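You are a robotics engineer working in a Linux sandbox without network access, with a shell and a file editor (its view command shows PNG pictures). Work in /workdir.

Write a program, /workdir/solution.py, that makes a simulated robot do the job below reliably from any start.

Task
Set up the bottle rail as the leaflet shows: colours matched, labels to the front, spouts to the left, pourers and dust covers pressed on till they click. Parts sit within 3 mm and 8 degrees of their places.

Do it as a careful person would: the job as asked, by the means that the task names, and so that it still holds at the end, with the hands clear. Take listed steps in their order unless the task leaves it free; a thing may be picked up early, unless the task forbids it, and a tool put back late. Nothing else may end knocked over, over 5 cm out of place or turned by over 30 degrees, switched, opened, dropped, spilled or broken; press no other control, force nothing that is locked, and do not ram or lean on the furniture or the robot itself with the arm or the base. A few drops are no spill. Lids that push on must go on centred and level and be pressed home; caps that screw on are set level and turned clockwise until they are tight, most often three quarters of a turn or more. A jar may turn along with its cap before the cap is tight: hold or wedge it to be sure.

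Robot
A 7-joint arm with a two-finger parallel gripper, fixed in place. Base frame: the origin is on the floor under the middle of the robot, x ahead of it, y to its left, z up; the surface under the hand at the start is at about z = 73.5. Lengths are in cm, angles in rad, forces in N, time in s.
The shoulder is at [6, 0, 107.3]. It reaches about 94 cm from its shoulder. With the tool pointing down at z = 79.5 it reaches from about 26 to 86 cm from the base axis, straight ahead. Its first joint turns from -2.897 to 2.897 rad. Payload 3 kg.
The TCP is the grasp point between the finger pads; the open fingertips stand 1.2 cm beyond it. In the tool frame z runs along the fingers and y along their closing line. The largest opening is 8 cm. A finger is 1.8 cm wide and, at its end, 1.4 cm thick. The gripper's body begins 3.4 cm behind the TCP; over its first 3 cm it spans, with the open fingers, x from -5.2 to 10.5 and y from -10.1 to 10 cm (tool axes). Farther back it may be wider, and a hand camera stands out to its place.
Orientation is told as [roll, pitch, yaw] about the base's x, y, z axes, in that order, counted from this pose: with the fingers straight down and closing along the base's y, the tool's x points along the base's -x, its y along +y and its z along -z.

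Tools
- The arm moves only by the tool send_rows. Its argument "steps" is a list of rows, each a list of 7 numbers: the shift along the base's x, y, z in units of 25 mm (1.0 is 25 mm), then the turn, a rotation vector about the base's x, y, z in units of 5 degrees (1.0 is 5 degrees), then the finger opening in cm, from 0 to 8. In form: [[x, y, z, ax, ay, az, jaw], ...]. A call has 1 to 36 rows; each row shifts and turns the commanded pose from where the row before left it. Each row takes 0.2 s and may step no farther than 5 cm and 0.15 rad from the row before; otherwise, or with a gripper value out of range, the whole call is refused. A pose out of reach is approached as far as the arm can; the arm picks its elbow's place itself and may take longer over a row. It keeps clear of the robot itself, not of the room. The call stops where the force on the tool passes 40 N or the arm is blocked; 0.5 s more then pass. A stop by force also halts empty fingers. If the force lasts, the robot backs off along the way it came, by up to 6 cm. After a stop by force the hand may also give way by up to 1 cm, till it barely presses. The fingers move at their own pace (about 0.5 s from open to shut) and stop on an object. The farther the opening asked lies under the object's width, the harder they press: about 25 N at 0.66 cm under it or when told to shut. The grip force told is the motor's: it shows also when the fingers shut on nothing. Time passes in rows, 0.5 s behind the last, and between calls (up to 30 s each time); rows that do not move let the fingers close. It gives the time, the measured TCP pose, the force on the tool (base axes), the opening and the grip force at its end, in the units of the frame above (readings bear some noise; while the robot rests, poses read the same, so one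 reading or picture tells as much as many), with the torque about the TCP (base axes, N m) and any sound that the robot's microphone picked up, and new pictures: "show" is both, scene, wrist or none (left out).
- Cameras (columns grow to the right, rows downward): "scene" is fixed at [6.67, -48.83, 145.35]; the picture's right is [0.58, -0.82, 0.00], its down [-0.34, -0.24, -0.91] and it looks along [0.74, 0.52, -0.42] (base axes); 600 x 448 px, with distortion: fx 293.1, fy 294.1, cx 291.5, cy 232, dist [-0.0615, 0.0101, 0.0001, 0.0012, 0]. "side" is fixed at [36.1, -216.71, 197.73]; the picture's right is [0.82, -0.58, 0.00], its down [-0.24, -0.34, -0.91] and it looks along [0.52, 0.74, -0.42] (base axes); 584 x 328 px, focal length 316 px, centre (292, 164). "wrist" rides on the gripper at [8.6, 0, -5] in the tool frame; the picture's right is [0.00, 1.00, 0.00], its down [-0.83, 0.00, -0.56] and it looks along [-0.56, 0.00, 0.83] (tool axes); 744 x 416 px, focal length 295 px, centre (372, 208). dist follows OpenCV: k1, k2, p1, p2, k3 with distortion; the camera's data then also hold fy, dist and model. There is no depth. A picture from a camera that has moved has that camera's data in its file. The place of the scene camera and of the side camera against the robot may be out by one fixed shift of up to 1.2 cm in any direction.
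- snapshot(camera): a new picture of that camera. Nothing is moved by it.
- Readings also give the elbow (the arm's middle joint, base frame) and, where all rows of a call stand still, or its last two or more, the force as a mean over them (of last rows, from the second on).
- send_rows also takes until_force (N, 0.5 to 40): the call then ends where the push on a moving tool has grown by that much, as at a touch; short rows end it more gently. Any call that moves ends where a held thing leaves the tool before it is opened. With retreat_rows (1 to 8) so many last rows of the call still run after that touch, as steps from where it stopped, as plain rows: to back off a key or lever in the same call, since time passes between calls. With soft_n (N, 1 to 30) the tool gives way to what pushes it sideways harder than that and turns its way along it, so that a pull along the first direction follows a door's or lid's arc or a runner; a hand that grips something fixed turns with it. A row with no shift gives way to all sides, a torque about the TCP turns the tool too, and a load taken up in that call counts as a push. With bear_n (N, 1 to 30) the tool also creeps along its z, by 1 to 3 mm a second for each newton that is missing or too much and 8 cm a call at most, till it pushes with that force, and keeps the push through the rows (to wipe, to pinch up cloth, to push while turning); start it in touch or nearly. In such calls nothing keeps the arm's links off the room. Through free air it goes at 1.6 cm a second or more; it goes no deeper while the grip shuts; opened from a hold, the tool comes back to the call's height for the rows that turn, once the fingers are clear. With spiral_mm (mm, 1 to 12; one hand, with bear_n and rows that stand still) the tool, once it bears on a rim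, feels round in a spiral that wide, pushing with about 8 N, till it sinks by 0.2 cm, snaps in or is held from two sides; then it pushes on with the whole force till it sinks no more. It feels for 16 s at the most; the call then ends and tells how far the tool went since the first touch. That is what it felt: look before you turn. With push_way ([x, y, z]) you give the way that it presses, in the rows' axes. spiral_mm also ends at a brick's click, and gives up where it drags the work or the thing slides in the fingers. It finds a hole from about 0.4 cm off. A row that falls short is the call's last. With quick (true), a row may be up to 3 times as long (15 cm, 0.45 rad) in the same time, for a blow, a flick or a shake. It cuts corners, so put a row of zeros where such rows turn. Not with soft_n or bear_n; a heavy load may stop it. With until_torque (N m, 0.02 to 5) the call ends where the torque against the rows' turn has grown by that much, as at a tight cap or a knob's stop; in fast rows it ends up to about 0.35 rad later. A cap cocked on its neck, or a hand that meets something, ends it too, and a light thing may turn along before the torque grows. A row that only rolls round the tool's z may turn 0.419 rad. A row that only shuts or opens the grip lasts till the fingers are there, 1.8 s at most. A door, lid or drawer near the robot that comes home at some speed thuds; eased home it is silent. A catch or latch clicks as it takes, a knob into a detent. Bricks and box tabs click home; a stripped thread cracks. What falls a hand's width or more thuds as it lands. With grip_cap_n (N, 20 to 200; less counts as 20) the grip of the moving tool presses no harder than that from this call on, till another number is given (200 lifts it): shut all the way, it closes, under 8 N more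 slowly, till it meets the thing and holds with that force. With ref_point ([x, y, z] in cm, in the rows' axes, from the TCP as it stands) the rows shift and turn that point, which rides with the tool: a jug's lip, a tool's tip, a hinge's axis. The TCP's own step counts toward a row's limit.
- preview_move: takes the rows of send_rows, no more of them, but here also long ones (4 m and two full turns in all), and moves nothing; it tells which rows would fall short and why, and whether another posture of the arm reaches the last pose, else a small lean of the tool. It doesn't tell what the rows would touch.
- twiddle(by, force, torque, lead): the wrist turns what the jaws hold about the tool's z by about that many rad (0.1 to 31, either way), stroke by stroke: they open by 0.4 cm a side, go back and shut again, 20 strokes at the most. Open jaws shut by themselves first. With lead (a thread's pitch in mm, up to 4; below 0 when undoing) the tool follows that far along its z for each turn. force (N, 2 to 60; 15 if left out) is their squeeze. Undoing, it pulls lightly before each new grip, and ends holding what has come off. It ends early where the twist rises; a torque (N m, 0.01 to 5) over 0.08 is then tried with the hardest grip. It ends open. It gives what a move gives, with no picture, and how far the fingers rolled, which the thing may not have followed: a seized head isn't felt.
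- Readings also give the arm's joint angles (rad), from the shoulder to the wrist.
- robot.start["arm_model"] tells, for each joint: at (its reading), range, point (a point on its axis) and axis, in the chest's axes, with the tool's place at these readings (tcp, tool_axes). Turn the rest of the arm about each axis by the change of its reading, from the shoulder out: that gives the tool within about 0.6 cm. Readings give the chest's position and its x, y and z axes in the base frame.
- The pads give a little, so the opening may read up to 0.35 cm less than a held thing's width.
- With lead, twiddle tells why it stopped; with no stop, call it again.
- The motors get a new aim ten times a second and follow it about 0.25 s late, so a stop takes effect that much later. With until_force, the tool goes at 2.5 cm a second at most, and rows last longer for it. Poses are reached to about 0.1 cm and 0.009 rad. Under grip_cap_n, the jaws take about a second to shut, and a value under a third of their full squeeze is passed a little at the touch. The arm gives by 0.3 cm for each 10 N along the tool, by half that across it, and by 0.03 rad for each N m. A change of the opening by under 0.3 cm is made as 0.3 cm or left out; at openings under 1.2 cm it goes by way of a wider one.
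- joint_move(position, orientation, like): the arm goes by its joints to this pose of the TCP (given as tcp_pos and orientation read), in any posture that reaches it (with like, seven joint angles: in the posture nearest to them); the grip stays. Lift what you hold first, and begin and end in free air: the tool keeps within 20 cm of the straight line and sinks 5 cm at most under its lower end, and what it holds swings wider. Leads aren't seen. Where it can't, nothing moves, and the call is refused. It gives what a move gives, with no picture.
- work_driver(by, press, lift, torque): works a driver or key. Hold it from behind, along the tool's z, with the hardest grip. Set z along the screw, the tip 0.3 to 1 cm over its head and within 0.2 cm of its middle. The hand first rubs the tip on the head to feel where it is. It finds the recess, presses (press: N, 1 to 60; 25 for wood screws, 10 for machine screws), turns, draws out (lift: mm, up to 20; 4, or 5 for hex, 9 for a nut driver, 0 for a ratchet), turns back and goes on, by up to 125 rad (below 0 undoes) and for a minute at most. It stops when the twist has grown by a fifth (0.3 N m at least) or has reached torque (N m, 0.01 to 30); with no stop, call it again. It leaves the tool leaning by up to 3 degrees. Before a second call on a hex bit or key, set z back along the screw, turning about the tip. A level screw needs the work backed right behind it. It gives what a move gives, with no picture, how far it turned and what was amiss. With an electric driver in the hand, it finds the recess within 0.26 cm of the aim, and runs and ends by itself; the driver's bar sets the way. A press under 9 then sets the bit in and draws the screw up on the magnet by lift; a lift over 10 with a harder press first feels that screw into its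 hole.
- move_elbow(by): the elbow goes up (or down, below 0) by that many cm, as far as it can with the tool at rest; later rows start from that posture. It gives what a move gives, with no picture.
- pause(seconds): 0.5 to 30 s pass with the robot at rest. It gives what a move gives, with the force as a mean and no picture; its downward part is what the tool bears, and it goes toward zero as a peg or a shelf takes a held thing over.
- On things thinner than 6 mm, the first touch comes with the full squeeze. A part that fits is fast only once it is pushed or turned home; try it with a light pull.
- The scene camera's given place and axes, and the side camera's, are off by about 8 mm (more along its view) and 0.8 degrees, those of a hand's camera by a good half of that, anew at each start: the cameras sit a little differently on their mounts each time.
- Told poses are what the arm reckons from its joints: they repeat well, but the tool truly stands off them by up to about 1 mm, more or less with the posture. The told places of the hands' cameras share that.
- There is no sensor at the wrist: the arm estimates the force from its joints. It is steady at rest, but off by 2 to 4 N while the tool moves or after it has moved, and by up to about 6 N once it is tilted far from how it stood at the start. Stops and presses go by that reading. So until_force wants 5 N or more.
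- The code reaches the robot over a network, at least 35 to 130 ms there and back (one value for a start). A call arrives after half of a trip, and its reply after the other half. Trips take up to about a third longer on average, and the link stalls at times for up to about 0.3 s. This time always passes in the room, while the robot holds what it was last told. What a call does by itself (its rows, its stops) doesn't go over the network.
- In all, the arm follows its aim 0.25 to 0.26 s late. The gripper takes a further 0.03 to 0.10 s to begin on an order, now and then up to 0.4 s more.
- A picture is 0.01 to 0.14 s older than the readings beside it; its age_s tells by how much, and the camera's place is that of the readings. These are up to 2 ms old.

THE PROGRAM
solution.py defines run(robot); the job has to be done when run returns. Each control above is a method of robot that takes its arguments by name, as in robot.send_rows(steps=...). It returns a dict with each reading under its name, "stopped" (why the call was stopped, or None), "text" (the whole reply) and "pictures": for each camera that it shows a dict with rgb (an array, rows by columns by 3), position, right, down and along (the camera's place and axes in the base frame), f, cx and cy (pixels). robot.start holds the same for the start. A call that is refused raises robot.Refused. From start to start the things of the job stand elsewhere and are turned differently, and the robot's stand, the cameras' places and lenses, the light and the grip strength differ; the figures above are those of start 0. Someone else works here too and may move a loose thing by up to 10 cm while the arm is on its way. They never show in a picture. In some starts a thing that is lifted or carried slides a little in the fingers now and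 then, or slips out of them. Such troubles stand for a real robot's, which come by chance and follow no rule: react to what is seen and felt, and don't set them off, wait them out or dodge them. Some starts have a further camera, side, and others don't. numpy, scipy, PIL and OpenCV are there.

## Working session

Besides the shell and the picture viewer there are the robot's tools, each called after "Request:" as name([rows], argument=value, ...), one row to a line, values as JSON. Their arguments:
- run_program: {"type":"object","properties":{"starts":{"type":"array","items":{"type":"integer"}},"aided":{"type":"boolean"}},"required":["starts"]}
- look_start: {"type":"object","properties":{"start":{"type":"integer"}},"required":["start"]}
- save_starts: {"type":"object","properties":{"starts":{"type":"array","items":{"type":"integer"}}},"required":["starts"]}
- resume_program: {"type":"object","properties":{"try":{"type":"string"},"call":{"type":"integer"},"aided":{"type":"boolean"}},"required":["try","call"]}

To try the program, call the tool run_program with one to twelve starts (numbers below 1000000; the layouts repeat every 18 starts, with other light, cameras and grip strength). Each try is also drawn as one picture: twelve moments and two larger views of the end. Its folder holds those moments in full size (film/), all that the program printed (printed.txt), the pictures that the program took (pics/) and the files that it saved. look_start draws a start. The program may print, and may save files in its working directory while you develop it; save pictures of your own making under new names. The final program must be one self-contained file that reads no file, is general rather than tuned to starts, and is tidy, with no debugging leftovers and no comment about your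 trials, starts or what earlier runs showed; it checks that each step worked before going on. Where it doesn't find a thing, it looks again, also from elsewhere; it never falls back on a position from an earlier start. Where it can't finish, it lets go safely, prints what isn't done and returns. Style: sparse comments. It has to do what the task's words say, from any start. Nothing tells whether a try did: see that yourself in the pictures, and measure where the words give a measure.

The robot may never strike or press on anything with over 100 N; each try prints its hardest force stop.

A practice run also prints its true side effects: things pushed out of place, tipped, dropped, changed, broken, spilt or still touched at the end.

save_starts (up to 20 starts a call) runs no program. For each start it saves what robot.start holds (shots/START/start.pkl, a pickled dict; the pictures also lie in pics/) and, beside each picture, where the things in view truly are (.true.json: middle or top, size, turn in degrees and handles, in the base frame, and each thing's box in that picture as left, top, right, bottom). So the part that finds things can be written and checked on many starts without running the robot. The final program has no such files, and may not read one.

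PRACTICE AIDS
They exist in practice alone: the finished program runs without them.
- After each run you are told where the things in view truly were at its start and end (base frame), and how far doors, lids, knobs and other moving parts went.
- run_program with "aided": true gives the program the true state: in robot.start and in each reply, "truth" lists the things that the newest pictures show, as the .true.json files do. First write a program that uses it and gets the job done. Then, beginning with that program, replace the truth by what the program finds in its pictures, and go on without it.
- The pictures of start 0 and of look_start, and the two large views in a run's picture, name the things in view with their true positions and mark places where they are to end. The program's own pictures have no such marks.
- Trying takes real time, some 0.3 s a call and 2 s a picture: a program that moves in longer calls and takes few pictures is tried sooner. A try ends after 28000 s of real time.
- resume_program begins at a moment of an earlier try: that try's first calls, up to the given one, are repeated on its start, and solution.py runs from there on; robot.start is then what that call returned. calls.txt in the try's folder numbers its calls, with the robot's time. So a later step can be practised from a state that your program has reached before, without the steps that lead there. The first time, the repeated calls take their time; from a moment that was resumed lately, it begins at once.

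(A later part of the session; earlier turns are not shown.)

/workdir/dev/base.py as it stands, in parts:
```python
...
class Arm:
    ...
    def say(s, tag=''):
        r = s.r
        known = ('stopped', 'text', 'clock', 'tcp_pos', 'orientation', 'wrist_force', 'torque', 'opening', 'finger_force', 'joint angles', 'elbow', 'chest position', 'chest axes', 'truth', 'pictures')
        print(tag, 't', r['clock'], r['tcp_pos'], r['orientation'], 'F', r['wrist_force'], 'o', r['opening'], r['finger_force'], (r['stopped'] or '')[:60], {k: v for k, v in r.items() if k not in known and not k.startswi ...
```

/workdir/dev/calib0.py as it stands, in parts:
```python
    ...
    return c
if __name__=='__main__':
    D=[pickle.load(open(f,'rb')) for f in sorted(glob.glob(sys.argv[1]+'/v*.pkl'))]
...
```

Request:
run_program(starts=[2,9,10,12,14,15,16,17], aided=true)

```text
start 2: the program ran to its end; ended at 57 s after 45 calls; force stops 0; side effects: none; picture: runs/011_start2/film.png
truly, at the start (base frame, cm): house gin bottle middle [69.0, -8.0, 82.6], turned -78.0 degrees; green neck ring middle [67.5, 46.7, 75.0], turned 88.0 degrees; house rum bottle middle [60.3, -1.1, 82.6], turned 99.0 degrees; red neck ring middle [70.8, 59.2, 75.0], turned -145.0 degrees; house vodka bottle middle [69.0, 2.0, 82.6], turned -65.0 degrees; blue neck ring middle [74.4, 42.1, 75.0], turned 176.0 degrees; house tequila bottle middle [60.5, -13.0, 82.6], turned -98.0 degrees; yellow neck ring middle [45.1, 63.4, 75.0], turned 141.0 degrees; green pourer middle [52.5, 52.0, 78.2], turned -50.0 degrees; dust cover middle [51.0, 13.0, 76.9], turned -90.0 degrees; red pourer middle [51.0, 37.0, 78.2], turned -150.0 degrees; dust cover middle [51.0, 6.0, 76.9],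 turned -90.0 degrees; blue pourer middle [52.5, 59.5, 78.2], turned -70.0 degrees; dust cover middle [51.0, -1.0, 76.9], turned -90.0 degrees; yellow pourer middle [52.5, 44.5, 78.2], turned -15.0 degrees; dust cover middle [51.0, -8.0, 76.9], turned -90.0 degrees
truly, at the end (base frame, cm): house gin bottle middle [69.0, -8.0, 82.6], turned -78.0 degrees; green neck ring middle [67.5, 46.7, 75.0], turned 88.0 degrees; house rum bottle middle [60.3, -1.1, 82.6], turned 99.0 degrees; red neck ring middle [70.8, 59.2, 75.0], turned -145.0 degrees; house vodka bottle middle [69.0, 2.0, 82.6], turned -65.0 degrees; blue neck ring middle [74.4, 42.1, 75.0], turned 176.0 degrees; house tequila bottle middle [60.5, -13.0, 82.6], turned -98.0 degrees; yellow neck ring middle [45.1, 63.4, 75.0], turned 141.0 degrees; green pourer middle [52.5, 52.0, 78.2], turned -50.0 degrees; dust cover middle [51.0, 13.0, 76.9], turned -90.0 degrees; red pourer middle [51.0, 37.0, 78.2], turned -150.0 degrees; dust cover middle [51.0, 6.0, 76.9], turned -90.0 degrees; blue pourer middle [52.5, 59.5, 78.2], turned -70.0 degrees; dust cover middle [51.0, -1.0, 76.9], turned -90.0 degrees; yellow pourer middle [52.5, 44.5, 78.2], turned -15.0 degrees; dust cover middle [51.0, -8.0, 76.9], turned -90.0 degrees

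start 9: the program ran to its end; ended at 59 s after 45 calls; force stops 0; side effects: none; picture: runs/011_start9/film.png
truly, at the start (base frame, cm): house gin bottle middle [69.0, -13.0, 82.6], turned -78.0 degrees; green neck ring middle [66.0, 59.8, 75.0], turned 74.0 degrees; house rum bottle middle [60.5, -8.0, 82.6], turned -110.0 degrees; red neck ring middle [70.5, 49.8, 75.0], turned -67.0 degrees; house vodka bottle middle [69.0, -3.0, 82.6], turned -65.0 degrees; blue neck ring middle [73.0, 41.8, 75.0], turned 119.0 degrees; house tequila bottle middle [60.5, -18.0, 82.6], turned -98.0 degrees; yellow neck ring middle [62.7, 51.5, 75.0], turned 167.0 degrees; green pourer middle [52.5, 47.0, 78.2], turned -50.0 degrees; dust cover middle [51.0, 8.0, 76.9], turned -90.0 degrees; red pourer middle [51.0, 32.0, 78.2], turned -150.0 degrees; dust cover middle [51.0, 1.0, 76.9], turned -90.0 degrees; blue pourer middle [53.7, 58.0, 76.0], turned 30.0 degrees; dust cover middle [51.0, -6.0, 76.9], turned -90.0 degrees; yellow pourer middle [55.8, 35.2, 76.0], turned -57.0 degrees; dust cover middle [51.0, -13.0, 76.9], turned -90.0 degrees
truly, at the end (base frame, cm): house gin bottle middle [69.0, -13.0, 82.6], turned -78.0 degrees; green neck ring middle [66.0, 59.8, 75.0], turned 74.0 degrees; house rum bottle middle [60.5, -8.0, 82.6], turned -110.0 degrees; red neck ring middle [70.5, 49.8, 75.0], turned -67.0 degrees; house vodka bottle middle [69.0, -3.0, 82.6], turned -65.0 degrees; blue neck ring middle [73.0, 41.8, 75.0], turned 119.0 degrees; house tequila bottle middle [60.5, -18.0, 82.6], turned -98.0 degrees; yellow neck ring middle [62.7, 51.5, 75.0], turned 167.0 degrees; green pourer middle [52.5, 47.0, 78.2], turned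 -50.0 degrees; dust cover middle [51.0, 8.0, 76.9], turned -90.0 degrees; red pourer middle [51.0, 32.0, 78.2], turned -150.0 degrees; dust cover middle [51.0, 1.0, 76.9], turned -90.0 degrees; blue pourer middle [53.7, 58.0, 76.0], turned 30.0 degrees; dust cover middle [51.0, -6.0, 76.9], turned -90.0 degrees; yellow pourer middle [55.8, 35.2, 76.0], turned -57.0 degrees; dust cover middle [51.0, -13.0, 76.9], turned -90.0 degrees

start 10: the program ran to its end; ended at 57 s after 45 calls; force stops 0; side effects: none; picture: runs/011_start10/film.png
truly, at the start (base frame, cm): house gin bottle middle [69.0, -13.0, 82.6], turned -78.0 degrees; green neck ring middle [58.8, 39.3, 75.0], turned 108.0 degrees; house rum bottle middle [60.5, -8.0, 82.6], turned -110.0 degrees; red neck ring middle [73.3, 48.2, 75.0], turned -173.0 degrees; house vodka bottle middle [69.0, -3.0, 82.6], turned -65.0 degrees; blue neck ring middle [71.9, 41.7, 75.0], turned -15.0 degrees; house tequila bottle middle [60.5, -18.0, 82.6], turned -98.0 degrees; green pourer middle [52.5, 47.0, 78.2], turned -50.0 degrees; dust cover middle [53.0, 9.9, 75.9], turned 73.0 degrees; red pourer middle [51.0, 32.0, 78.2], turned -150.0 degrees; dust cover middle [51.0, 1.0, 76.9], turned -90.0 degrees; dust cover middle [51.0, -6.0, 76.9], turned -90.0 degrees; yellow pourer middle [52.5, 39.5, 78.2], turned -15.0 degrees; dust cover middle [51.0, -13.0, 76.9], turned -90.0 degrees; small wooden bin middle [67.5, -34.0, 77.2], turned -90.0 degrees
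truly, at the end (base frame, cm): house gin bottle middle [69.0, -13.0, 82.6], turned -78.0 degrees; green neck ring middle [58.8, 39.3, 75.0], turned 108.0 degrees; house rum bottle middle [60.5, -8.0, 82.6], turned -110.0 degrees; red neck ring middle [73.3, 48.2, 75.0], turned -173.0 degrees; house vodka bottle middle [69.0, -3.0, 82.6], turned -65.0 degrees; blue neck ring middle [71.9, 41.7, 75.0], turned -15.0 degrees; house tequila bottle middle [60.5, -18.0, 82.6], turned -98.0 degrees; green pourer middle [52.5, 47.0, 78.2], turned -50.0 degrees; dust cover middle [53.0, 9.9, 75.9], turned 73.0 degrees; red pourer middle [51.0, 32.0, 78.2], turned -150.0 degrees; dust cover middle [51.0, 1.0, 76.9], turned -90.0 degrees; dust cover middle [51.0, -6.0, 76.9], turned -90.0 degrees; yellow pourer middle [52.5, 39.5, 78.2], turned -15.0 degrees; dust cover middle [51.0, -13.0, 76.9], turned -90.0 degrees; bottle board middle [61.5, 19.0, 74.8], turned -90.0 degrees; steel bottle rail middle [71.8, 19.0, 76.7], turned -90.0 degrees

start 12: the program ran to its end; ended at 58 s after 45 calls; force stops 0; side effects: none; picture: runs/011_start12/film.png
truly, at the start (base frame, cm): house gin bottle middle [69.0, -13.0, 82.6], turned -78.0 degrees; green neck ring middle [60.0, 58.2, 75.0], turned -62.0 degrees; house rum bottle middle [58.7, -9.5, 82.6], turned 60.0 degrees; red neck ring middle [69.4, 54.2, 75.0], turned 156.0 degrees; house vodka bottle middle [69.0, -3.0, 82.6], turned -65.0 degrees; blue neck ring middle [61.0, 24.2, 75.0], turned 59.0 degrees; house tequila bottle middle [59.4, -18.1, 82.6], turned -70.0 degrees; yellow neck ring middle [47.1, 60.3, 75.0], turned -176.0 degrees; green pourer middle [52.5, 47.0, 78.2], turned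 -50.0 degrees; dust cover middle [51.0, 8.0, 76.9], turned -90.0 degrees; red pourer middle [51.0, 32.0, 78.2], turned -150.0 degrees; dust cover middle [51.0, 1.0, 76.9], turned -90.0 degrees; blue pourer middle [52.5, 54.5, 78.2], turned -70.0 degrees; dust cover middle [51.0, -6.0, 76.9], turned -90.0 degrees; yellow pourer middle [52.5, 39.5, 78.2], turned -15.0 degrees; dust cover middle [49.3, -13.2, 75.9], turned -160.0 degrees
truly, at the end (base frame, cm): house gin bottle middle [69.0, -13.0, 82.6], turned -78.0 degrees; green neck ring middle [60.0, 58.2, 75.0], turned -62.0 degrees; house rum bottle middle [58.7, -9.5, 82.6], turned 60.0 degrees; house vodka bottle middle [69.0, -3.0, 82.6], turned -65.0 degrees; blue neck ring middle [61.0, 24.2, 75.0], turned 59.0 degrees; house tequila bottle middle [59.4, -18.1, 82.6], turned -70.0 degrees; yellow neck ring middle [47.1, 60.3, 75.0], turned -176.0 degrees; green pourer middle [52.5, 47.0, 78.2], turned -50.0 degrees; dust cover middle [51.0, 8.0, 76.9], turned -90.0 degrees; red pourer middle [51.0, 32.0, 78.2], turned -150.0 degrees; dust cover middle [51.0, 1.0, 76.9], turned -90.0 degrees; blue pourer middle [52.5, 54.5, 78.2], turned -70.0 degrees; dust cover middle [51.0, -6.0, 76.9], turned -90.0 degrees; yellow pourer middle [52.5, 39.5, 78.2], turned -15.0 degrees; dust cover middle [49.3, -13.2, 75.9], turned -160.0 degrees; bottle board middle [61.5, 19.0, 74.8], turned -90.0 degrees

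start 14: the program ran to its end; ended at 55 s after 45 calls; force stops 0; side effects: none; picture: runs/011_start14/film.png
truly, at the start (base frame, cm): house gin bottle middle [69.0, -13.0, 82.6], turned -78.0 degrees; green neck ring middle [58.6, 33.1, 75.0], turned -162.0 degrees; house rum bottle middle [60.5, -8.0, 82.6], turned -110.0 degrees; red neck ring middle [68.8, 55.0, 75.0], turned 54.0 degrees; house vodka bottle middle [70.7, -4.7, 82.6], turned -97.0 degrees; blue neck ring middle [73.8, 42.5, 75.0], turned -33.0 degrees; house tequila bottle middle [60.5, -18.0, 82.6], turned -98.0 degrees; yellow neck ring middle [61.0, 48.0, 75.0], turned -90.0 degrees; green pourer middle [59.1, 43.4, 76.0], turned -35.0 degrees; dust cover middle [51.0, 8.0, 76.9], turned -90.0 degrees; red pourer middle [51.0, 32.0, 78.2], turned -150.0 degrees; dust cover middle [51.0, 1.0, 76.9], turned -90.0 degrees; blue pourer middle [52.5, 54.5, 78.2], turned -70.0 degrees; dust cover middle [52.6, -4.8, 75.9], turned 165.0 degrees; yellow pourer middle [52.5, 39.5, 78.2], turned -15.0 degrees; dust cover middle [51.0, -13.0, 76.9], turned -90.0 degrees
truly, at the end (base frame, cm): house gin bottle middle [69.0, -13.0, 82.6], turned -78.0 degrees; green neck ring middle [58.6, 33.1, 75.0], turned -162.0 degrees; house rum bottle middle [60.5, -8.0, 82.6], turned -110.0 degrees; red neck ring middle [68.8, 55.0, 75.0], turned 54.0 degrees; house vodka bottle middle [70.7, -4.7, 82.6], turned -97.0 degrees; blue neck ring middle [73.8, 42.5, 75.0], turned -33.0 degrees; house tequila bottle middle [60.5, -18.0, 82.6], turned -98.0 degrees; yellow neck ring middle [61.0, 48.0, 75.0], turned -90.0 degrees; green pourer middle [59.1, 43.4, 76.0], turned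 -35.0 degrees; dust cover middle [51.0, 8.0, 76.9], turned -90.0 degrees; red pourer middle [51.0, 32.0, 78.2], turned -150.0 degrees; dust cover middle [51.0, 1.0, 76.9], turned -90.0 degrees; blue pourer middle [52.5, 54.5, 78.2], turned -70.0 degrees; dust cover middle [52.6, -4.8, 75.9], turned 165.0 degrees; yellow pourer middle [52.5, 39.5, 78.2], turned -15.0 degrees; dust cover middle [51.0, -13.0, 76.9], turned -90.0 degrees

start 15: the program ran to its end; ended at 55 s after 45 calls; force stops 0; side effects: none; picture: runs/011_start15/film.png
truly, at the start (base frame, cm): house gin bottle middle [69.0, -13.0, 82.6], turned -78.0 degrees; green neck ring middle [59.9, 49.8, 75.0], turned -28.0 degrees; house rum bottle middle [59.7, -6.8, 82.6], turned 62.0 degrees; red neck ring middle [73.3, 46.5, 75.0], turned 8.0 degrees; house vodka bottle middle [69.0, -3.0, 82.6], turned -65.0 degrees; blue neck ring middle [71.3, 39.0, 75.0], turned 21.0 degrees; house tequila bottle middle [60.5, -18.0, 82.6], turned -98.0 degrees; yellow neck ring middle [66.2, 56.9, 75.0], turned -10.0 degrees; green pourer middle [52.5, 47.0, 78.2], turned -50.0 degrees; dust cover middle [48.9, 9.9, 75.9], turned -53.0 degrees; red pourer middle [51.0, 32.0, 78.2], turned -150.0 degrees; dust cover middle [51.0, 1.0, 76.9], turned -90.0 degrees; blue pourer middle [52.2, 58.3, 76.0], turned 155.0 degrees; dust cover middle [49.1, -6.1, 75.9], turned -17.0 degrees; yellow pourer middle [52.5, 39.5, 78.2], turned -15.0 degrees; dust cover middle [50.2, -12.4, 75.9], turned -51.0 degrees
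truly, at the end (base frame, cm): house gin bottle middle [69.0, -13.0, 82.6], turned -78.0 degrees; green neck ring middle [59.9, 49.8, 75.0], turned -28.0 degrees; house rum bottle middle [59.7, -6.8, 82.6], turned 62.0 degrees; red neck ring middle [73.3, 46.5, 75.0], turned 8.0 degrees; house vodka bottle middle [69.0, -3.0, 82.6], turned -65.0 degrees; blue neck ring middle [71.3, 39.0, 75.0], turned 21.0 degrees; house tequila bottle middle [60.5, -18.0, 82.6], turned -98.0 degrees; yellow neck ring middle [66.2, 56.9, 75.0], turned -10.0 degrees; green pourer middle [52.5, 47.0, 78.2], turned -50.0 degrees; dust cover middle [48.9, 9.9, 75.9], turned -53.0 degrees; red pourer middle [51.0, 32.0, 78.2], turned -150.0 degrees; dust cover middle [51.0, 1.0, 76.9], turned -90.0 degrees; blue pourer middle [52.2, 58.3, 76.0], turned 155.0 degrees; dust cover middle [49.1, -6.1, 75.9], turned -17.0 degrees; yellow pourer middle [52.5, 39.5, 78.2], turned -15.0 degrees; dust cover middle [50.2, -12.4, 75.9], turned -51.0 degrees

start 16: the program ran to its end; ended at 54 s after 45 calls; force stops 0; side effects: none; picture: runs/011_start16/film.png
truly, at the start (base frame, cm): house gin bottle middle [69.8, -12.8, 82.6], turned 106.0 degrees; green neck ring middle [58.4, 36.5, 75.0], turned -93.0 degrees; house rum bottle middle [58.8, -6.8, 82.6], turned -33.0 degrees; red neck ring middle [75.5, 53.5, 75.0], turned -19.0 degrees; house vodka bottle middle [69.0, -3.0, 82.6], turned -65.0 degrees; blue neck ring middle [71.3, 37.5, 75.0], turned 97.0 degrees; house tequila bottle middle [60.5, -18.0, 82.6], turned -98.0 degrees; yellow neck ring middle [45.7, 57.8, 75.0], turned -159.0 degrees; green pourer middle [52.5, 47.0, 78.2], turned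 -50.0 degrees; dust cover middle [52.4, 6.4, 75.9], turned -68.0 degrees; red pourer middle [51.0, 32.0, 78.2], turned -150.0 degrees; dust cover middle [51.0, 1.0, 76.9], turned -90.0 degrees; blue pourer middle [52.9, 58.4, 76.0], turned -64.0 degrees; dust cover middle [50.5, -4.4, 75.9], turned -70.0 degrees; yellow pourer middle [52.5, 39.5, 78.2], turned -15.0 degrees; dust cover middle [51.0, -13.0, 76.9], turned -90.0 degrees
truly, at the end (base frame, cm): house gin bottle middle [69.8, -12.8, 82.6], turned 106.0 degrees; green neck ring middle [58.4, 36.5, 75.0], turned -93.0 degrees; house rum bottle middle [58.8, -6.8, 82.6], turned -33.0 degrees; red neck ring middle [75.5, 53.5, 75.0], turned -19.0 degrees; house vodka bottle middle [69.0, -3.0, 82.6], turned -65.0 degrees; blue neck ring middle [71.3, 37.5, 75.0], turned 97.0 degrees; house tequila bottle middle [60.5, -18.0, 82.6], turned -98.0 degrees; yellow neck ring middle [45.7, 57.8, 75.0], turned -159.0 degrees; green pourer middle [52.5, 47.0, 78.2], turned -50.0 degrees; dust cover middle [52.4, 6.4, 75.9], turned -68.0 degrees; red pourer middle [51.0, 32.0, 78.2], turned -150.0 degrees; dust cover middle [51.0, 1.0, 76.9], turned -90.0 degrees; blue pourer middle [52.9, 58.4, 76.0], turned -64.0 degrees; dust cover middle [50.5, -4.4, 75.9], turned -70.0 degrees; yellow pourer middle [52.5, 39.5, 78.2], turned -15.0 degrees; dust cover middle [51.0, -13.0, 76.9], turned -90.0 degrees

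start 17: the program ran to its end; ended at 55 s after 45 calls; force stops 0; side effects: none; picture: runs/011_start17/film.png
truly, at the start (base frame, cm): house gin bottle middle [69.0, -23.0, 82.6], turned -78.0 degrees; green neck ring middle [59.9, 49.4, 75.0], turned -129.0 degrees; house rum bottle middle [60.4, -16.3, 82.6], turned 70.0 degrees; red neck ring middle [71.3, 34.2, 75.0], turned -128.0 degrees; house vodka bottle middle [69.0, -13.0, 82.6], turned -65.0 degrees; blue neck ring middle [72.3, 45.4, 75.0], turned -24.0 degrees; house tequila bottle middle [60.5, -28.0, 82.6], turned -98.0 degrees; yellow neck ring middle [61.0, 38.0, 75.0], turned -90.0 degrees; green pourer middle [55.5, 35.3, 76.0], turned -44.0 degrees; dust cover middle [51.0, -2.0, 76.9], turned -90.0 degrees; red pourer middle [51.0, 22.0, 78.2], turned -150.0 degrees; dust cover middle [52.7, -7.9, 75.9], turned -54.0 degrees; blue pourer middle [52.5, 44.5, 78.2], turned -70.0 degrees; dust cover middle [51.0, -16.0, 76.9], turned -90.0 degrees; yellow pourer middle [52.5, 29.5, 78.2], turned -15.0 degrees; dust cover middle [51.0, -23.0, 76.9], turned -90.0 degrees
truly, at the end (base frame, cm): house gin bottle middle [69.0, -23.0, 82.6], turned -78.0 degrees; house rum bottle middle [60.4, -16.3, 82.6], turned 70.0 degrees; red neck ring middle [71.3, 34.2, 75.0], turned -128.0 degrees; house vodka bottle middle [69.0, -13.0, 82.6], turned -65.0 degrees; house tequila bottle middle [60.5, -28.0, 82.6], turned -98.0 degrees; yellow neck ring middle [61.0, 38.0, 75.0], turned -90.0 degrees; green pourer middle [55.5, 35.3, 76.0], turned -44.0 degrees; dust cover middle [51.0, -2.0, 76.9], turned -90.0 degrees; red pourer middle [51.0, 22.0, 78.2], turned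 -150.0 degrees; dust cover middle [52.7, -7.9, 75.9], turned -54.0 degrees; dust cover middle [51.0, -16.0, 76.9], turned -90.0 degrees; yellow pourer middle [52.5, 29.5, 78.2], turned -15.0 degrees; dust cover middle [51.0, -23.0, 76.9], turned -90.0 degrees; bottle board middle [61.5, 9.0, 74.8], turned -90.0 degrees; steel bottle rail middle [71.8, 9.0, 76.7], turned -90.0 degrees
```

```bash
cd /workdir; cat > dev/data.py <<'E'
import pickle, glob, cv2, numpy as np, re
SURV = {int(re.search(r'start(\d+)', f).group(1)): f for f in sorted(glob.glob('/workdir/runs/01[01]_start*/survey.pkl'))}
def load(s):
    D = pickle.load(open(SURV[s], 'rb'))
    for d in D: d['pic']['rgb'] = cv2.imdecode(d['pic']['png'], 1)
    return D
def sheet(out, ims, cols, sc=1, flip=True):
    ims = [cv2.resize(np.ascontiguousarray(i[::-1, ::-1] if flip else i), None, fx=sc, fy=sc, interpolation=cv2.INTER_AREA if sc < 1 else cv2.INTER_CUBIC) for i in ims]
    ims = [i if i.ndim == 3 else np.dstack([i] * 3) for i in ims]
    while len(ims) % cols: ims.append(ims[0] * 0)
    cv2.imwrite(out, np.vstack([np.hstack(ims[i:i+cols]) for i in range(0, len(ims), cols)])[..., ::-1])
E
python3 -c "
import sys; sys.path.insert(0,'dev')
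from data import *
print(sorted(SURV))
sheet('v/a.png',[load(s)[3]['pic']['rgb'] for s in sorted(SURV)],4,0.6)
for s in (10,12):
  for d in load(s):
    for t in d['truth']:
      if any(k in t['name'] for k in ('rail','board','bin','tub','leaf')): print(t)
" | sort | uniq | cut -c1-220 | head -12
```

```text
[0, 1, 2, 3, 4, 5, 6, 7, 8, 9, 10, 12, 14, 15, 16, 17]
{'name': 'bottle board', 'centre': [61.5, 19.0, 74.8], 'size': [86.0, 33.0, 2.7], 'yaw': -90.0, 'tilt': 0, 'foot_top_z': [73.5, 76.2]}
{'name': 'small wooden bin', 'centre': [67.5, -34.0, 77.2], 'size': [16.0, 16.0, 7.5], 'yaw': -90.0, 'tilt': 0, 'foot_top_z': [73.5, 81.0]}
{'name': 'steel bottle rail', 'centre': [71.8, 19.0, 76.7], 'size': [28.0, 10.0, 4.6], 'yaw': -90.0, 'tilt': 0, 'foot_top_z': [74.4, 79.0]}
```

View /workdir/v/a.png

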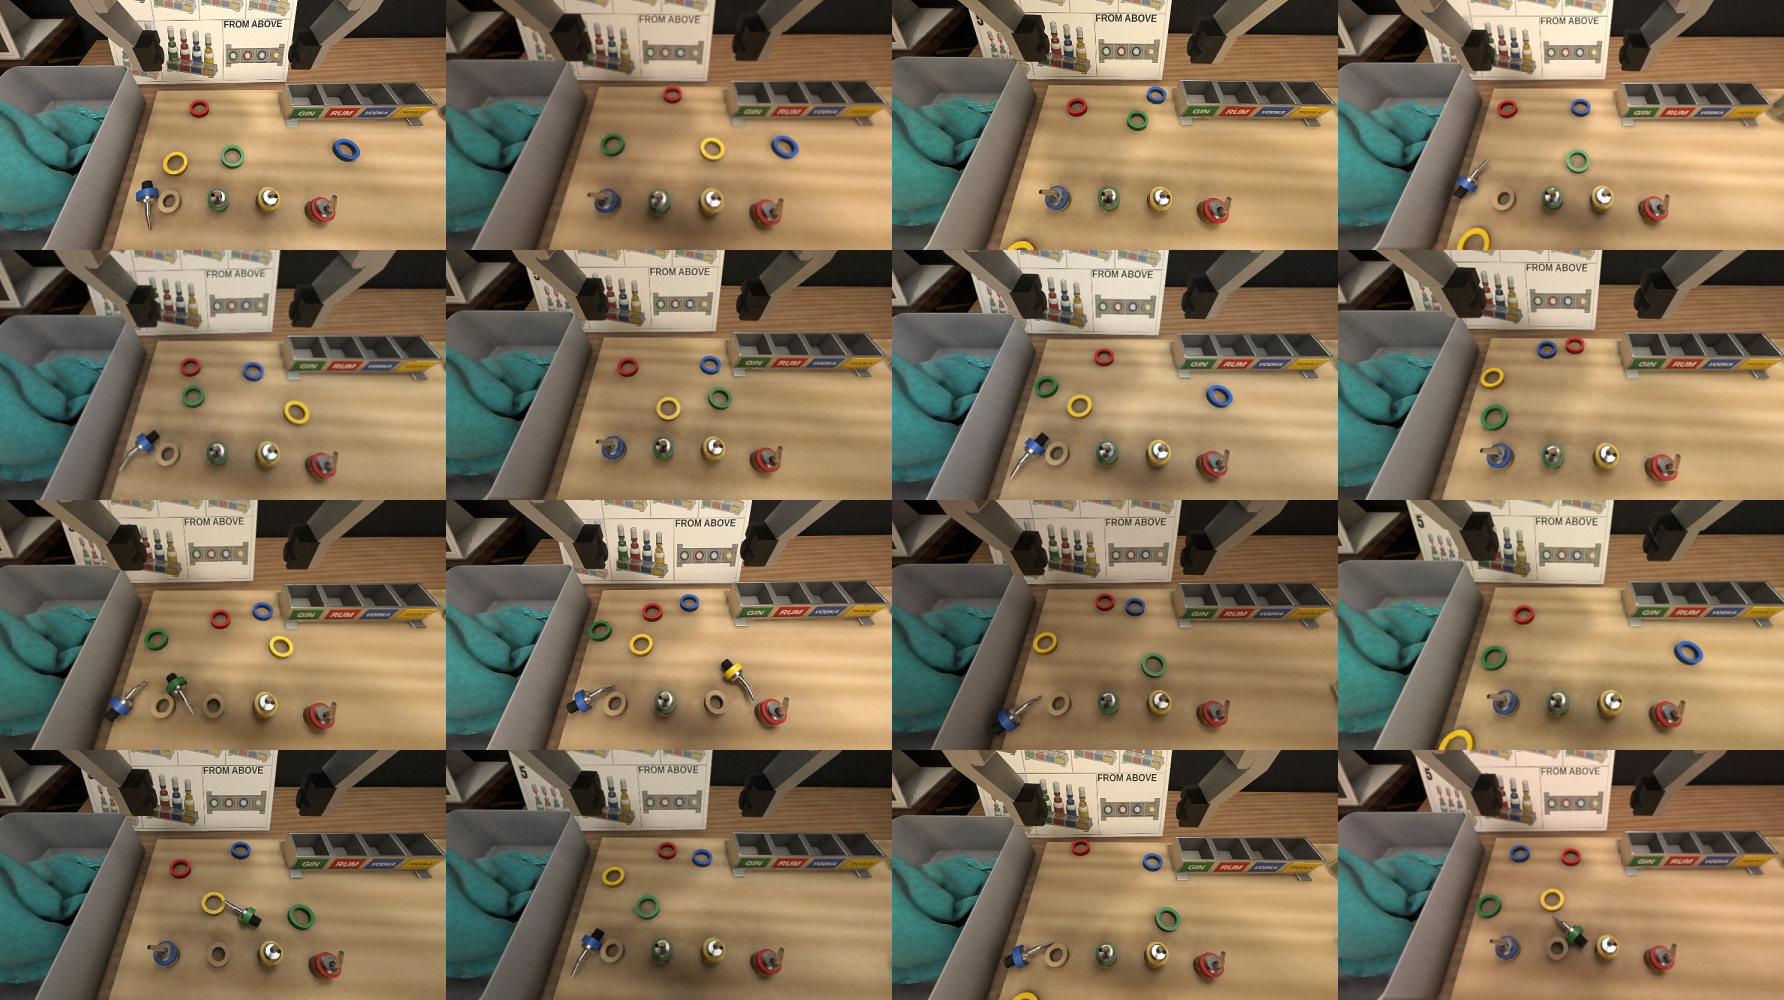

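```bash
cd /workdir; cat > dev/cal1.py <<'E'
import sys,time; sys.path.insert(0,'/workdir/dev')
from data import *
from scipy.spatial.transform import Rotation as Rot
from scipy.optimize import least_squares
def axes(pic):
    u,_,vt=np.linalg.svd(np.array([pic['right'],pic['down'],pic['along']],float).T); return u@vt
def matches(D):
    sift=cv2.SIFT_create(contrastThreshold=0.015,enable_precise_upscale=True); F=[]
    for d in D:
        p=d['pic']; k,x=sift.detectAndCompute(cv2.cvtColor(p['rgb'],cv2.COLOR_RGB2GRAY),None)
        uv=np.array([q.pt for q in k]); r=np.c_[(uv+0.5-[p['cx'],p['cy']])/p['f'],np.ones(len(uv))]
        F.append((r/np.linalg.norm(r,axis=1,keepdims=True),np.sqrt(x/x.sum(1,keepdims=True))))
    bf=cv2.BFMatcher(); out=[]
    for i in range(len(D)):
        for j in range(i):
            if np.linalg.norm(np.subtract(D[i]['pic']['position'],D[j]['pic']['position']))<4: continue
            for a,b in bf.knnMatch(F[i][1],F[j][1],k=2):
                if a.distance<0.75*b.distance: out.append((i,j,*F[i][0][a.queryIdx],*F[j][0][a.trainIdx]))
    return np.array(out)
def solve(D,M,use=None):
    A=np.array([axes(d['pic']) for d in D]); O=np.array([d['pic']['position'] for d in D])
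    if use is not None: M=M[np.isin(M[:,0],use)&np.isin(M[:,1],use)]
    M=M[np.linalg.norm(M[:,2:5]-M[:,5:8],axis=1)>0.02]
    def geo(c,M):
        I,J=M[:,0].astype(int),M[:,1].astype(int)
        B=A@Rot.from_rotvec(c[:3]).as_matrix(); o=O+A@c[3:]
        a=np.einsum('nij,nj->ni',B[I],M[:,2:5]); b=np.einsum('nij,nj->ni',B[J],M[:,5:8]); t=o[J]-o[I]
        n=np.cross(a,b); ta,tb=np.cross(t,a),np.cross(t,b)
        return 295*(t*n).sum(1)/np.sqrt((ta**2+tb**2).sum(1)),(tb*n).sum(1)/(n*n).sum(1),(ta*n).sum(1)/(n*n).sum(1),o[I],a
    e,da,db,o,a=geo(np.zeros(6),M); z=o[:,2]+a[:,2]*da
    M=M[(abs(e)<25)&(da>12)&(db>12)&(da<90)&(z>68)]
    key=(M[:,0]*100+M[:,1]).astype(int); cnt=np.bincount(key)[key]; M=M[cnt>=6]; w=np.minimum(1,np.sqrt(30/cnt[cnt>=6]))
    c=np.zeros(6)
    for fs in (3,1,0.3):
        def res(c):
            e=geo(c,M)[0]; return w*np.sign(e)*np.sqrt(np.log1p((e/fs)**2))
        c=least_squares(res,c,x_scale=[.01]*3+[1]*3).x
    e=geo(c,M)[0]
    return c,(abs(e)<1).sum(),np.median(abs(e))
def intool(D,c):
    d=D[0]; A=axes(d['pic']); return (d['pic']['position']+A@c[3:]-d['p'])@d['R']
if __name__=='__main__':
    out={}
    for s in sorted(SURV):
        D=load(s); t=time.time(); M=matches(D); pickle.dump(M,open(f'/workdir/dev/M{s}.pkl','wb'))
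        c,n,m=solve(D,M); out[s]=c
        c2,n2,m2=solve(D,M,[0,1,3,4,5,6,7,8,9,10,11])
        print(s,n,round(m,2),np.degrees(c[:3]).round(2),c[3:].round(2),'tool',intool(D,c).round(2),'| sub',n2,np.degrees(c2-c)[:3].round(2),(c2-c)[3:].round(2),round(time.time()-t,1),flush=True)
    pickle.dump(out,open('/workdir/dev/cal.pkl','wb'))
E
python3 dev/cal1.py; python3 -c "
import sys; sys.path.insert(0,'dev')
from data import *
D=load(4); sheet('v/a.png',[D[i]['pic']['rgb'] for i in (12,13,16,17,14,15,19,20)],2,1)"
```

```text
0 2622 0.26 [-0.53  0.1   0.55] [ 0.23 -0.31 -1.21] tool [ 9.48  0.26 -5.71] | sub 1275 [-0.03  0.02  0.01] [-0.02 -0.03  0.03] 6.6
1 4208 0.25 [-0.   -0.05  0.18] [-0.46 -0.31  0.23] tool [ 8.7  -0.43 -4.65] | sub 2215 [ 0.01 -0.02 -0.03] [ 0.03  0.03 -0.03] 7.8
2 2134 0.31 [ 0.31 -0.41 -0.46] [ 0.15 -0.3  -0.02] tool [ 8.93  0.18 -4.84] | sub 1048 [ 0.01  0.08 -0.05] [-0.04  0.01 -0.01] 7.6
3 3678 0.28 [ 0.19 -0.22  0.04] [-0.27 -0.11 -1.59] tool [ 9.36 -0.21 -5.86] | sub 1786 [-0.01  0.04 -0.05] [-0.02 -0.02  0.01] 11.6
4 4096 0.29 [-0.4   0.29 -0.18] [ 0.01  0.27 -0.67] tool [ 8.82 -0.01 -5.72] | sub 2070 [-0.    0.02 -0.02] [-0.02 -0.01  0.01] 13.0
5 3225 0.3 [ 0.32  0.05 -0.16] [ 0.18 -0.03 -0.86] tool [ 9.1   0.26 -5.65] | sub 1724 [ 0.02 -0.01  0.04] [-0.    0.05 -0.05] 12.7
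6 3113 0.29 [-0.15 -0.02 -0.14] [-0.03 -0.01 -0.22] tool [ 8.74  0.03 -5.21] | sub 1609 [ 0.03 -0.01 -0.02] [ 0.02 -0.02  0.03] 11.7
7 3062 0.31 [ 0.11 -0.26 -0.22] [-0.04  0.3   0.68] tool [ 8.06 -0.01 -4.58] | sub 1543 [ 0.02 -0.01 -0.01] [ 0.    0.02 -0.  ] 14.4
8 2927 0.31 [-0.48 -0.12  0.35] [-0.38  0.04 -0.02] tool [ 8.52 -0.37 -5.08] | sub 1476 [ 0.    0.03 -0.02] [-0.    0.04 -0.04] 7.9
9 2751 0.24 [-0.52  0.02  0.79] [ 0.33 -0.23 -0.35] tool [ 8.97  0.28 -5.16] | sub 1286 [ 0.04 -0.02 -0.01] [ 0.03  0.04 -0.03] 6.1
10 2924 0.3 [0.48 0.23 0.05] [-0.15  0.38 -0.37] tool [ 8.58 -0.16 -5.5 ] | sub 1417 [ 0.01  0.   -0.  ] [0.   0.   0.01] 9.3
12 3792 0.28 [-0.21  0.03 -0.09] [ 0.5  -0.22  0.46] tool [ 8.53  0.52 -4.52] | sub 1949 [0.03 0.01 0.  ] [-0.    0.02 -0.  ] 14.1
14 2359 0.28 [-0.59 -0.   -0.05] [ 0.13 -0.13  0.1 ] tool [ 8.72  0.16 -4.85] | sub 1144 [ 0.03  0.   -0.03] [0.02 0.01 0.01] 7.8
15 3001 0.3 [ 0.09 -0.38 -0.31] [ 0.19 -0.11 -0.36] tool [ 8.94  0.27 -5.24] | sub 1443 [-0.    0.05 -0.02] [-0.03 -0.02  0.02] 15.5
16 2435 0.32 [-0.56 -0.61 -0.05] [-0.2   0.17 -0.75] tool [ 8.91 -0.16 -5.73] | sub 1215 [ 0.01 -0.   -0.06] [0.03 0.01 0.  ] 4.1
17 4641 0.26 [-0.07  0.17  0.01] [ 0.26 -0.41 -0.86] tool [ 9.5   0.3  -5.48] | sub 2362 [-0.01  0.03 -0.  ] [-0.03 -0.02  0.03] 10.4
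```

View /workdir/v/a.png

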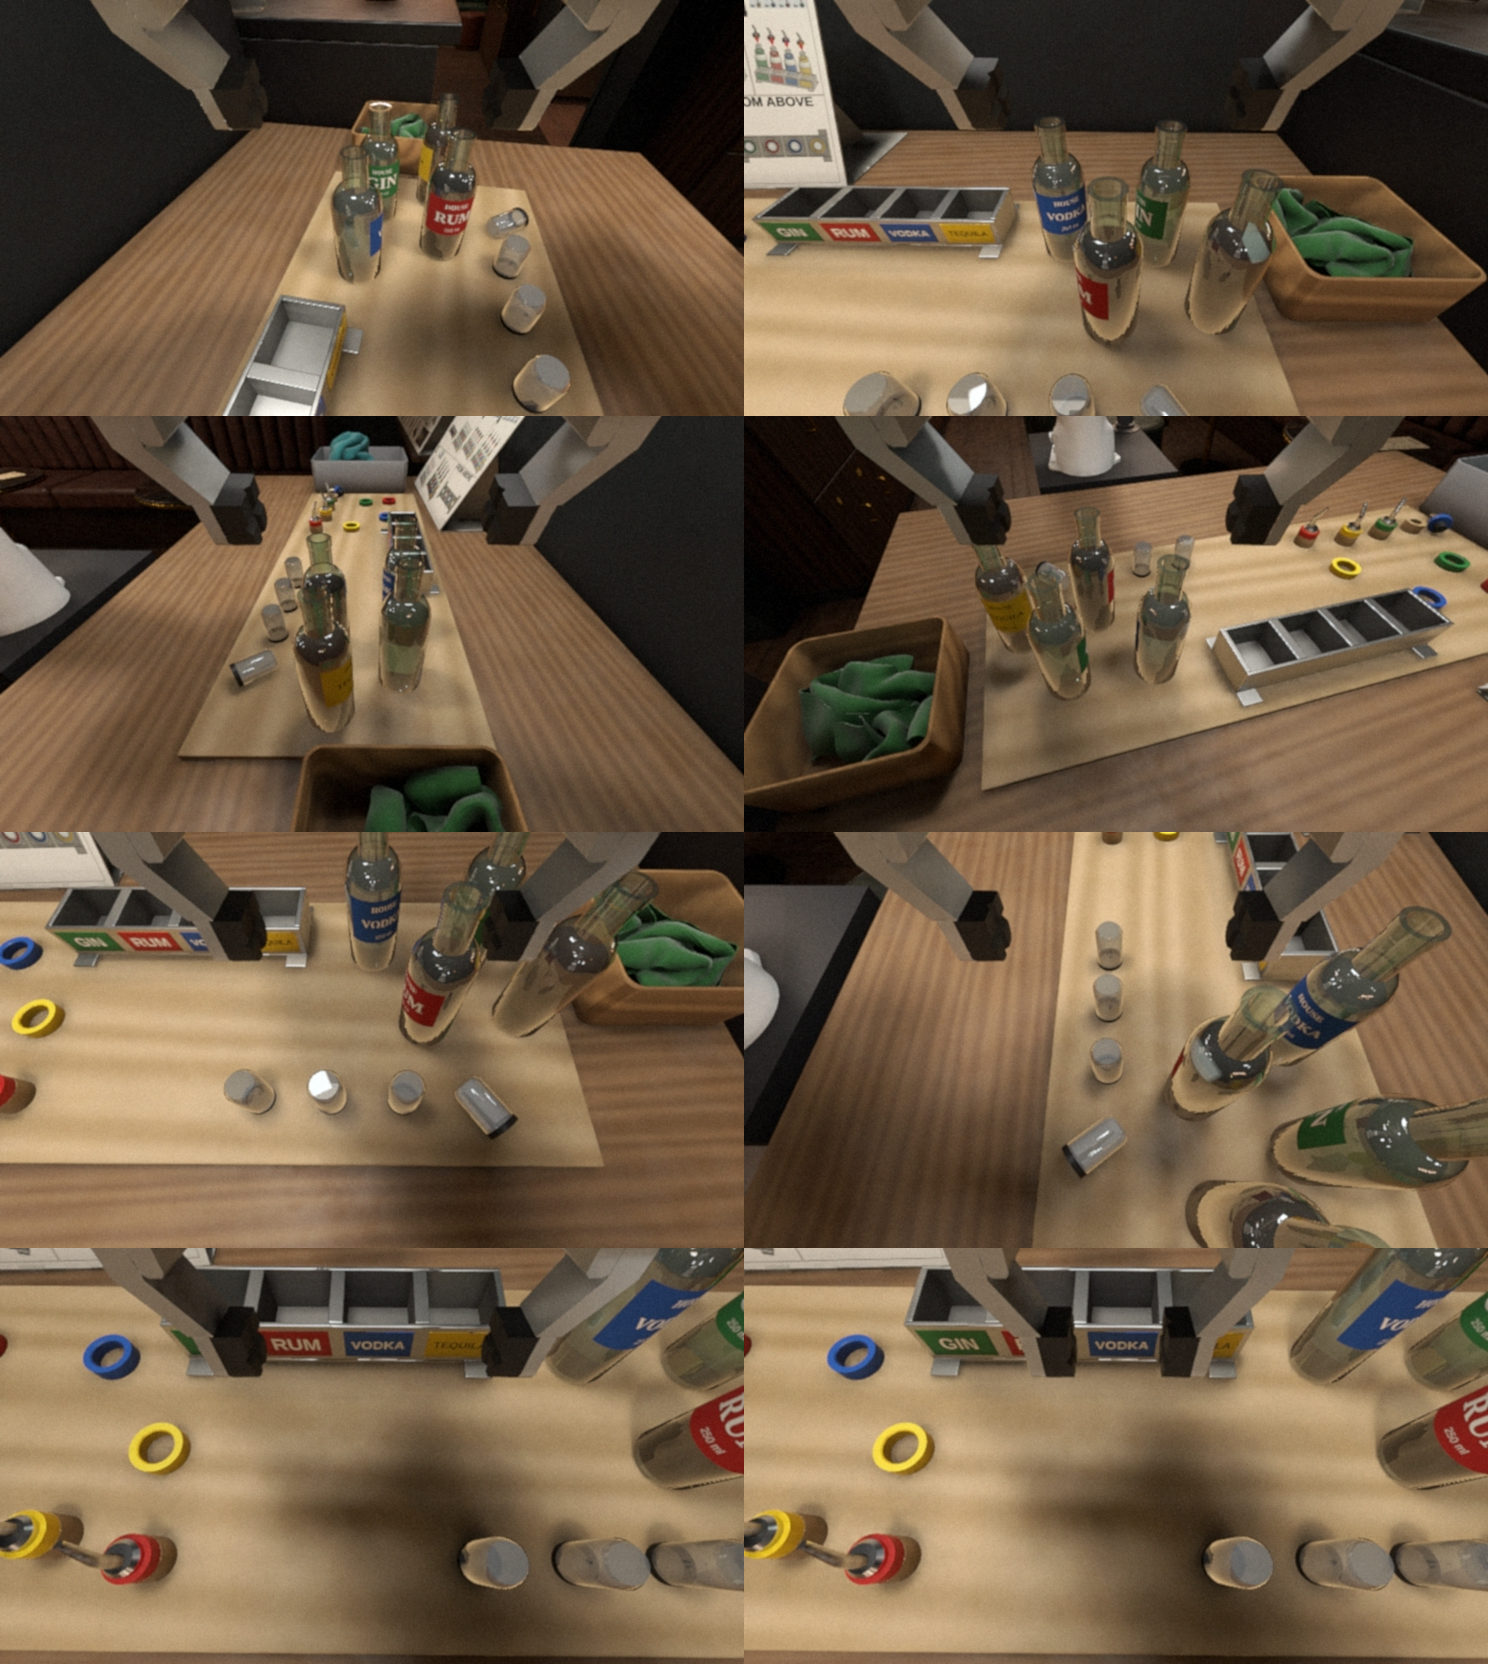

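```bash
cd /workdir; cat >> dev/data.py <<'E'
from scipy.spatial.transform import Rotation as Rot
class Cam:
    def __init__(s,d,c):
        pic=d['pic']; u,_,vt=np.linalg.svd(np.array([pic['right'],pic['down'],pic['along']],float).T); A=u@vt
        s.A=A@Rot.from_rotvec(c[:3]).as_matrix(); s.o=np.array(pic['position'])+A@c[3:6]
        s.f=pic['f']; s.c=np.array([pic['cx'],pic['cy']])-0.5; s.rgb=pic['rgb']; s.p=d['p']; s.R=d['R']
    def px(s,P):
        q=(np.asarray(P,float)-s.o)@s.A; return q[...,:2]/q[...,2:]*s.f+s.c
    def ortho(s,o,ex,ey,w,h,k=60,grid=True):
        o,ex,ey=map(lambda v:np.array(v,float),(o,ex,ey))
        u,v=np.meshgrid((np.arange(int(w*k))+.5)/k,(np.arange(int(h*k))+.5)/k)
        uv=s.px(o+u[...,None]*ex+v[...,None]*ey).astype(np.float32)
        im=cv2.remap(s.rgb,uv[...,0],uv[...,1],cv2.INTER_CUBIC)
        if grid:
            for a in range(int(w)+1):
                for b in range(int(h)+1): cv2.drawMarker(im,(a*k,b*k),(255,0,255),cv2.MARKER_CROSS,5)
        return im
    def facing(s,P,half,k=30,grid=False):
        d=np.array(P,float)-s.o; d/=np.linalg.norm(d); ex=np.cross(d,[0,0,1.]); ex/=np.linalg.norm(ex); ey=np.cross(d,ex)
        return s.ortho(P-half*ex-half*ey,ex,ey,2*half,2*half,k,grid)
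def cams(s):
    c=pickle.load(open('/workdir/dev/cal.pkl','rb'))[s]; D=load(s); return D,[Cam(d,c) for d in D]
def truths(D):
    T={}
    for d in D:
        for t in d['truth']: T[(t['name'],round(t['centre'][0]),round(t['centre'][1]))]=t
    return list(T.values())
E
python3 -c "
import sys; sys.path.insert(0,'dev')
from data import *
ims=[]
for s in sorted(SURV):
    D,C=cams(s); c=C[20]; w=D[20]['opening']/2
    im=c.ortho(c.p+c.R@[0.9,4,-2],-c.R[:,1],c.R[:,2],8,4,50); ims.append((255*(im/255.)**0.6).astype(np.uint8))
sheet('v/a.png',ims,4,1,False)
ims=[]
for s in (4,0,10,15):
    D,C=cams(s); T=[t for t in truths(D) if 'cover' in t['name']]; T.sort(key=lambda t:t['tilt'])
    for t in (T[0],T[-1]):
        for i in (12,14,15,18): ims.append(C[i].facing(t['centre'],3.5,30))
sheet('v/b.png',ims,8,1,False)
"
```

```text
(no output)
```

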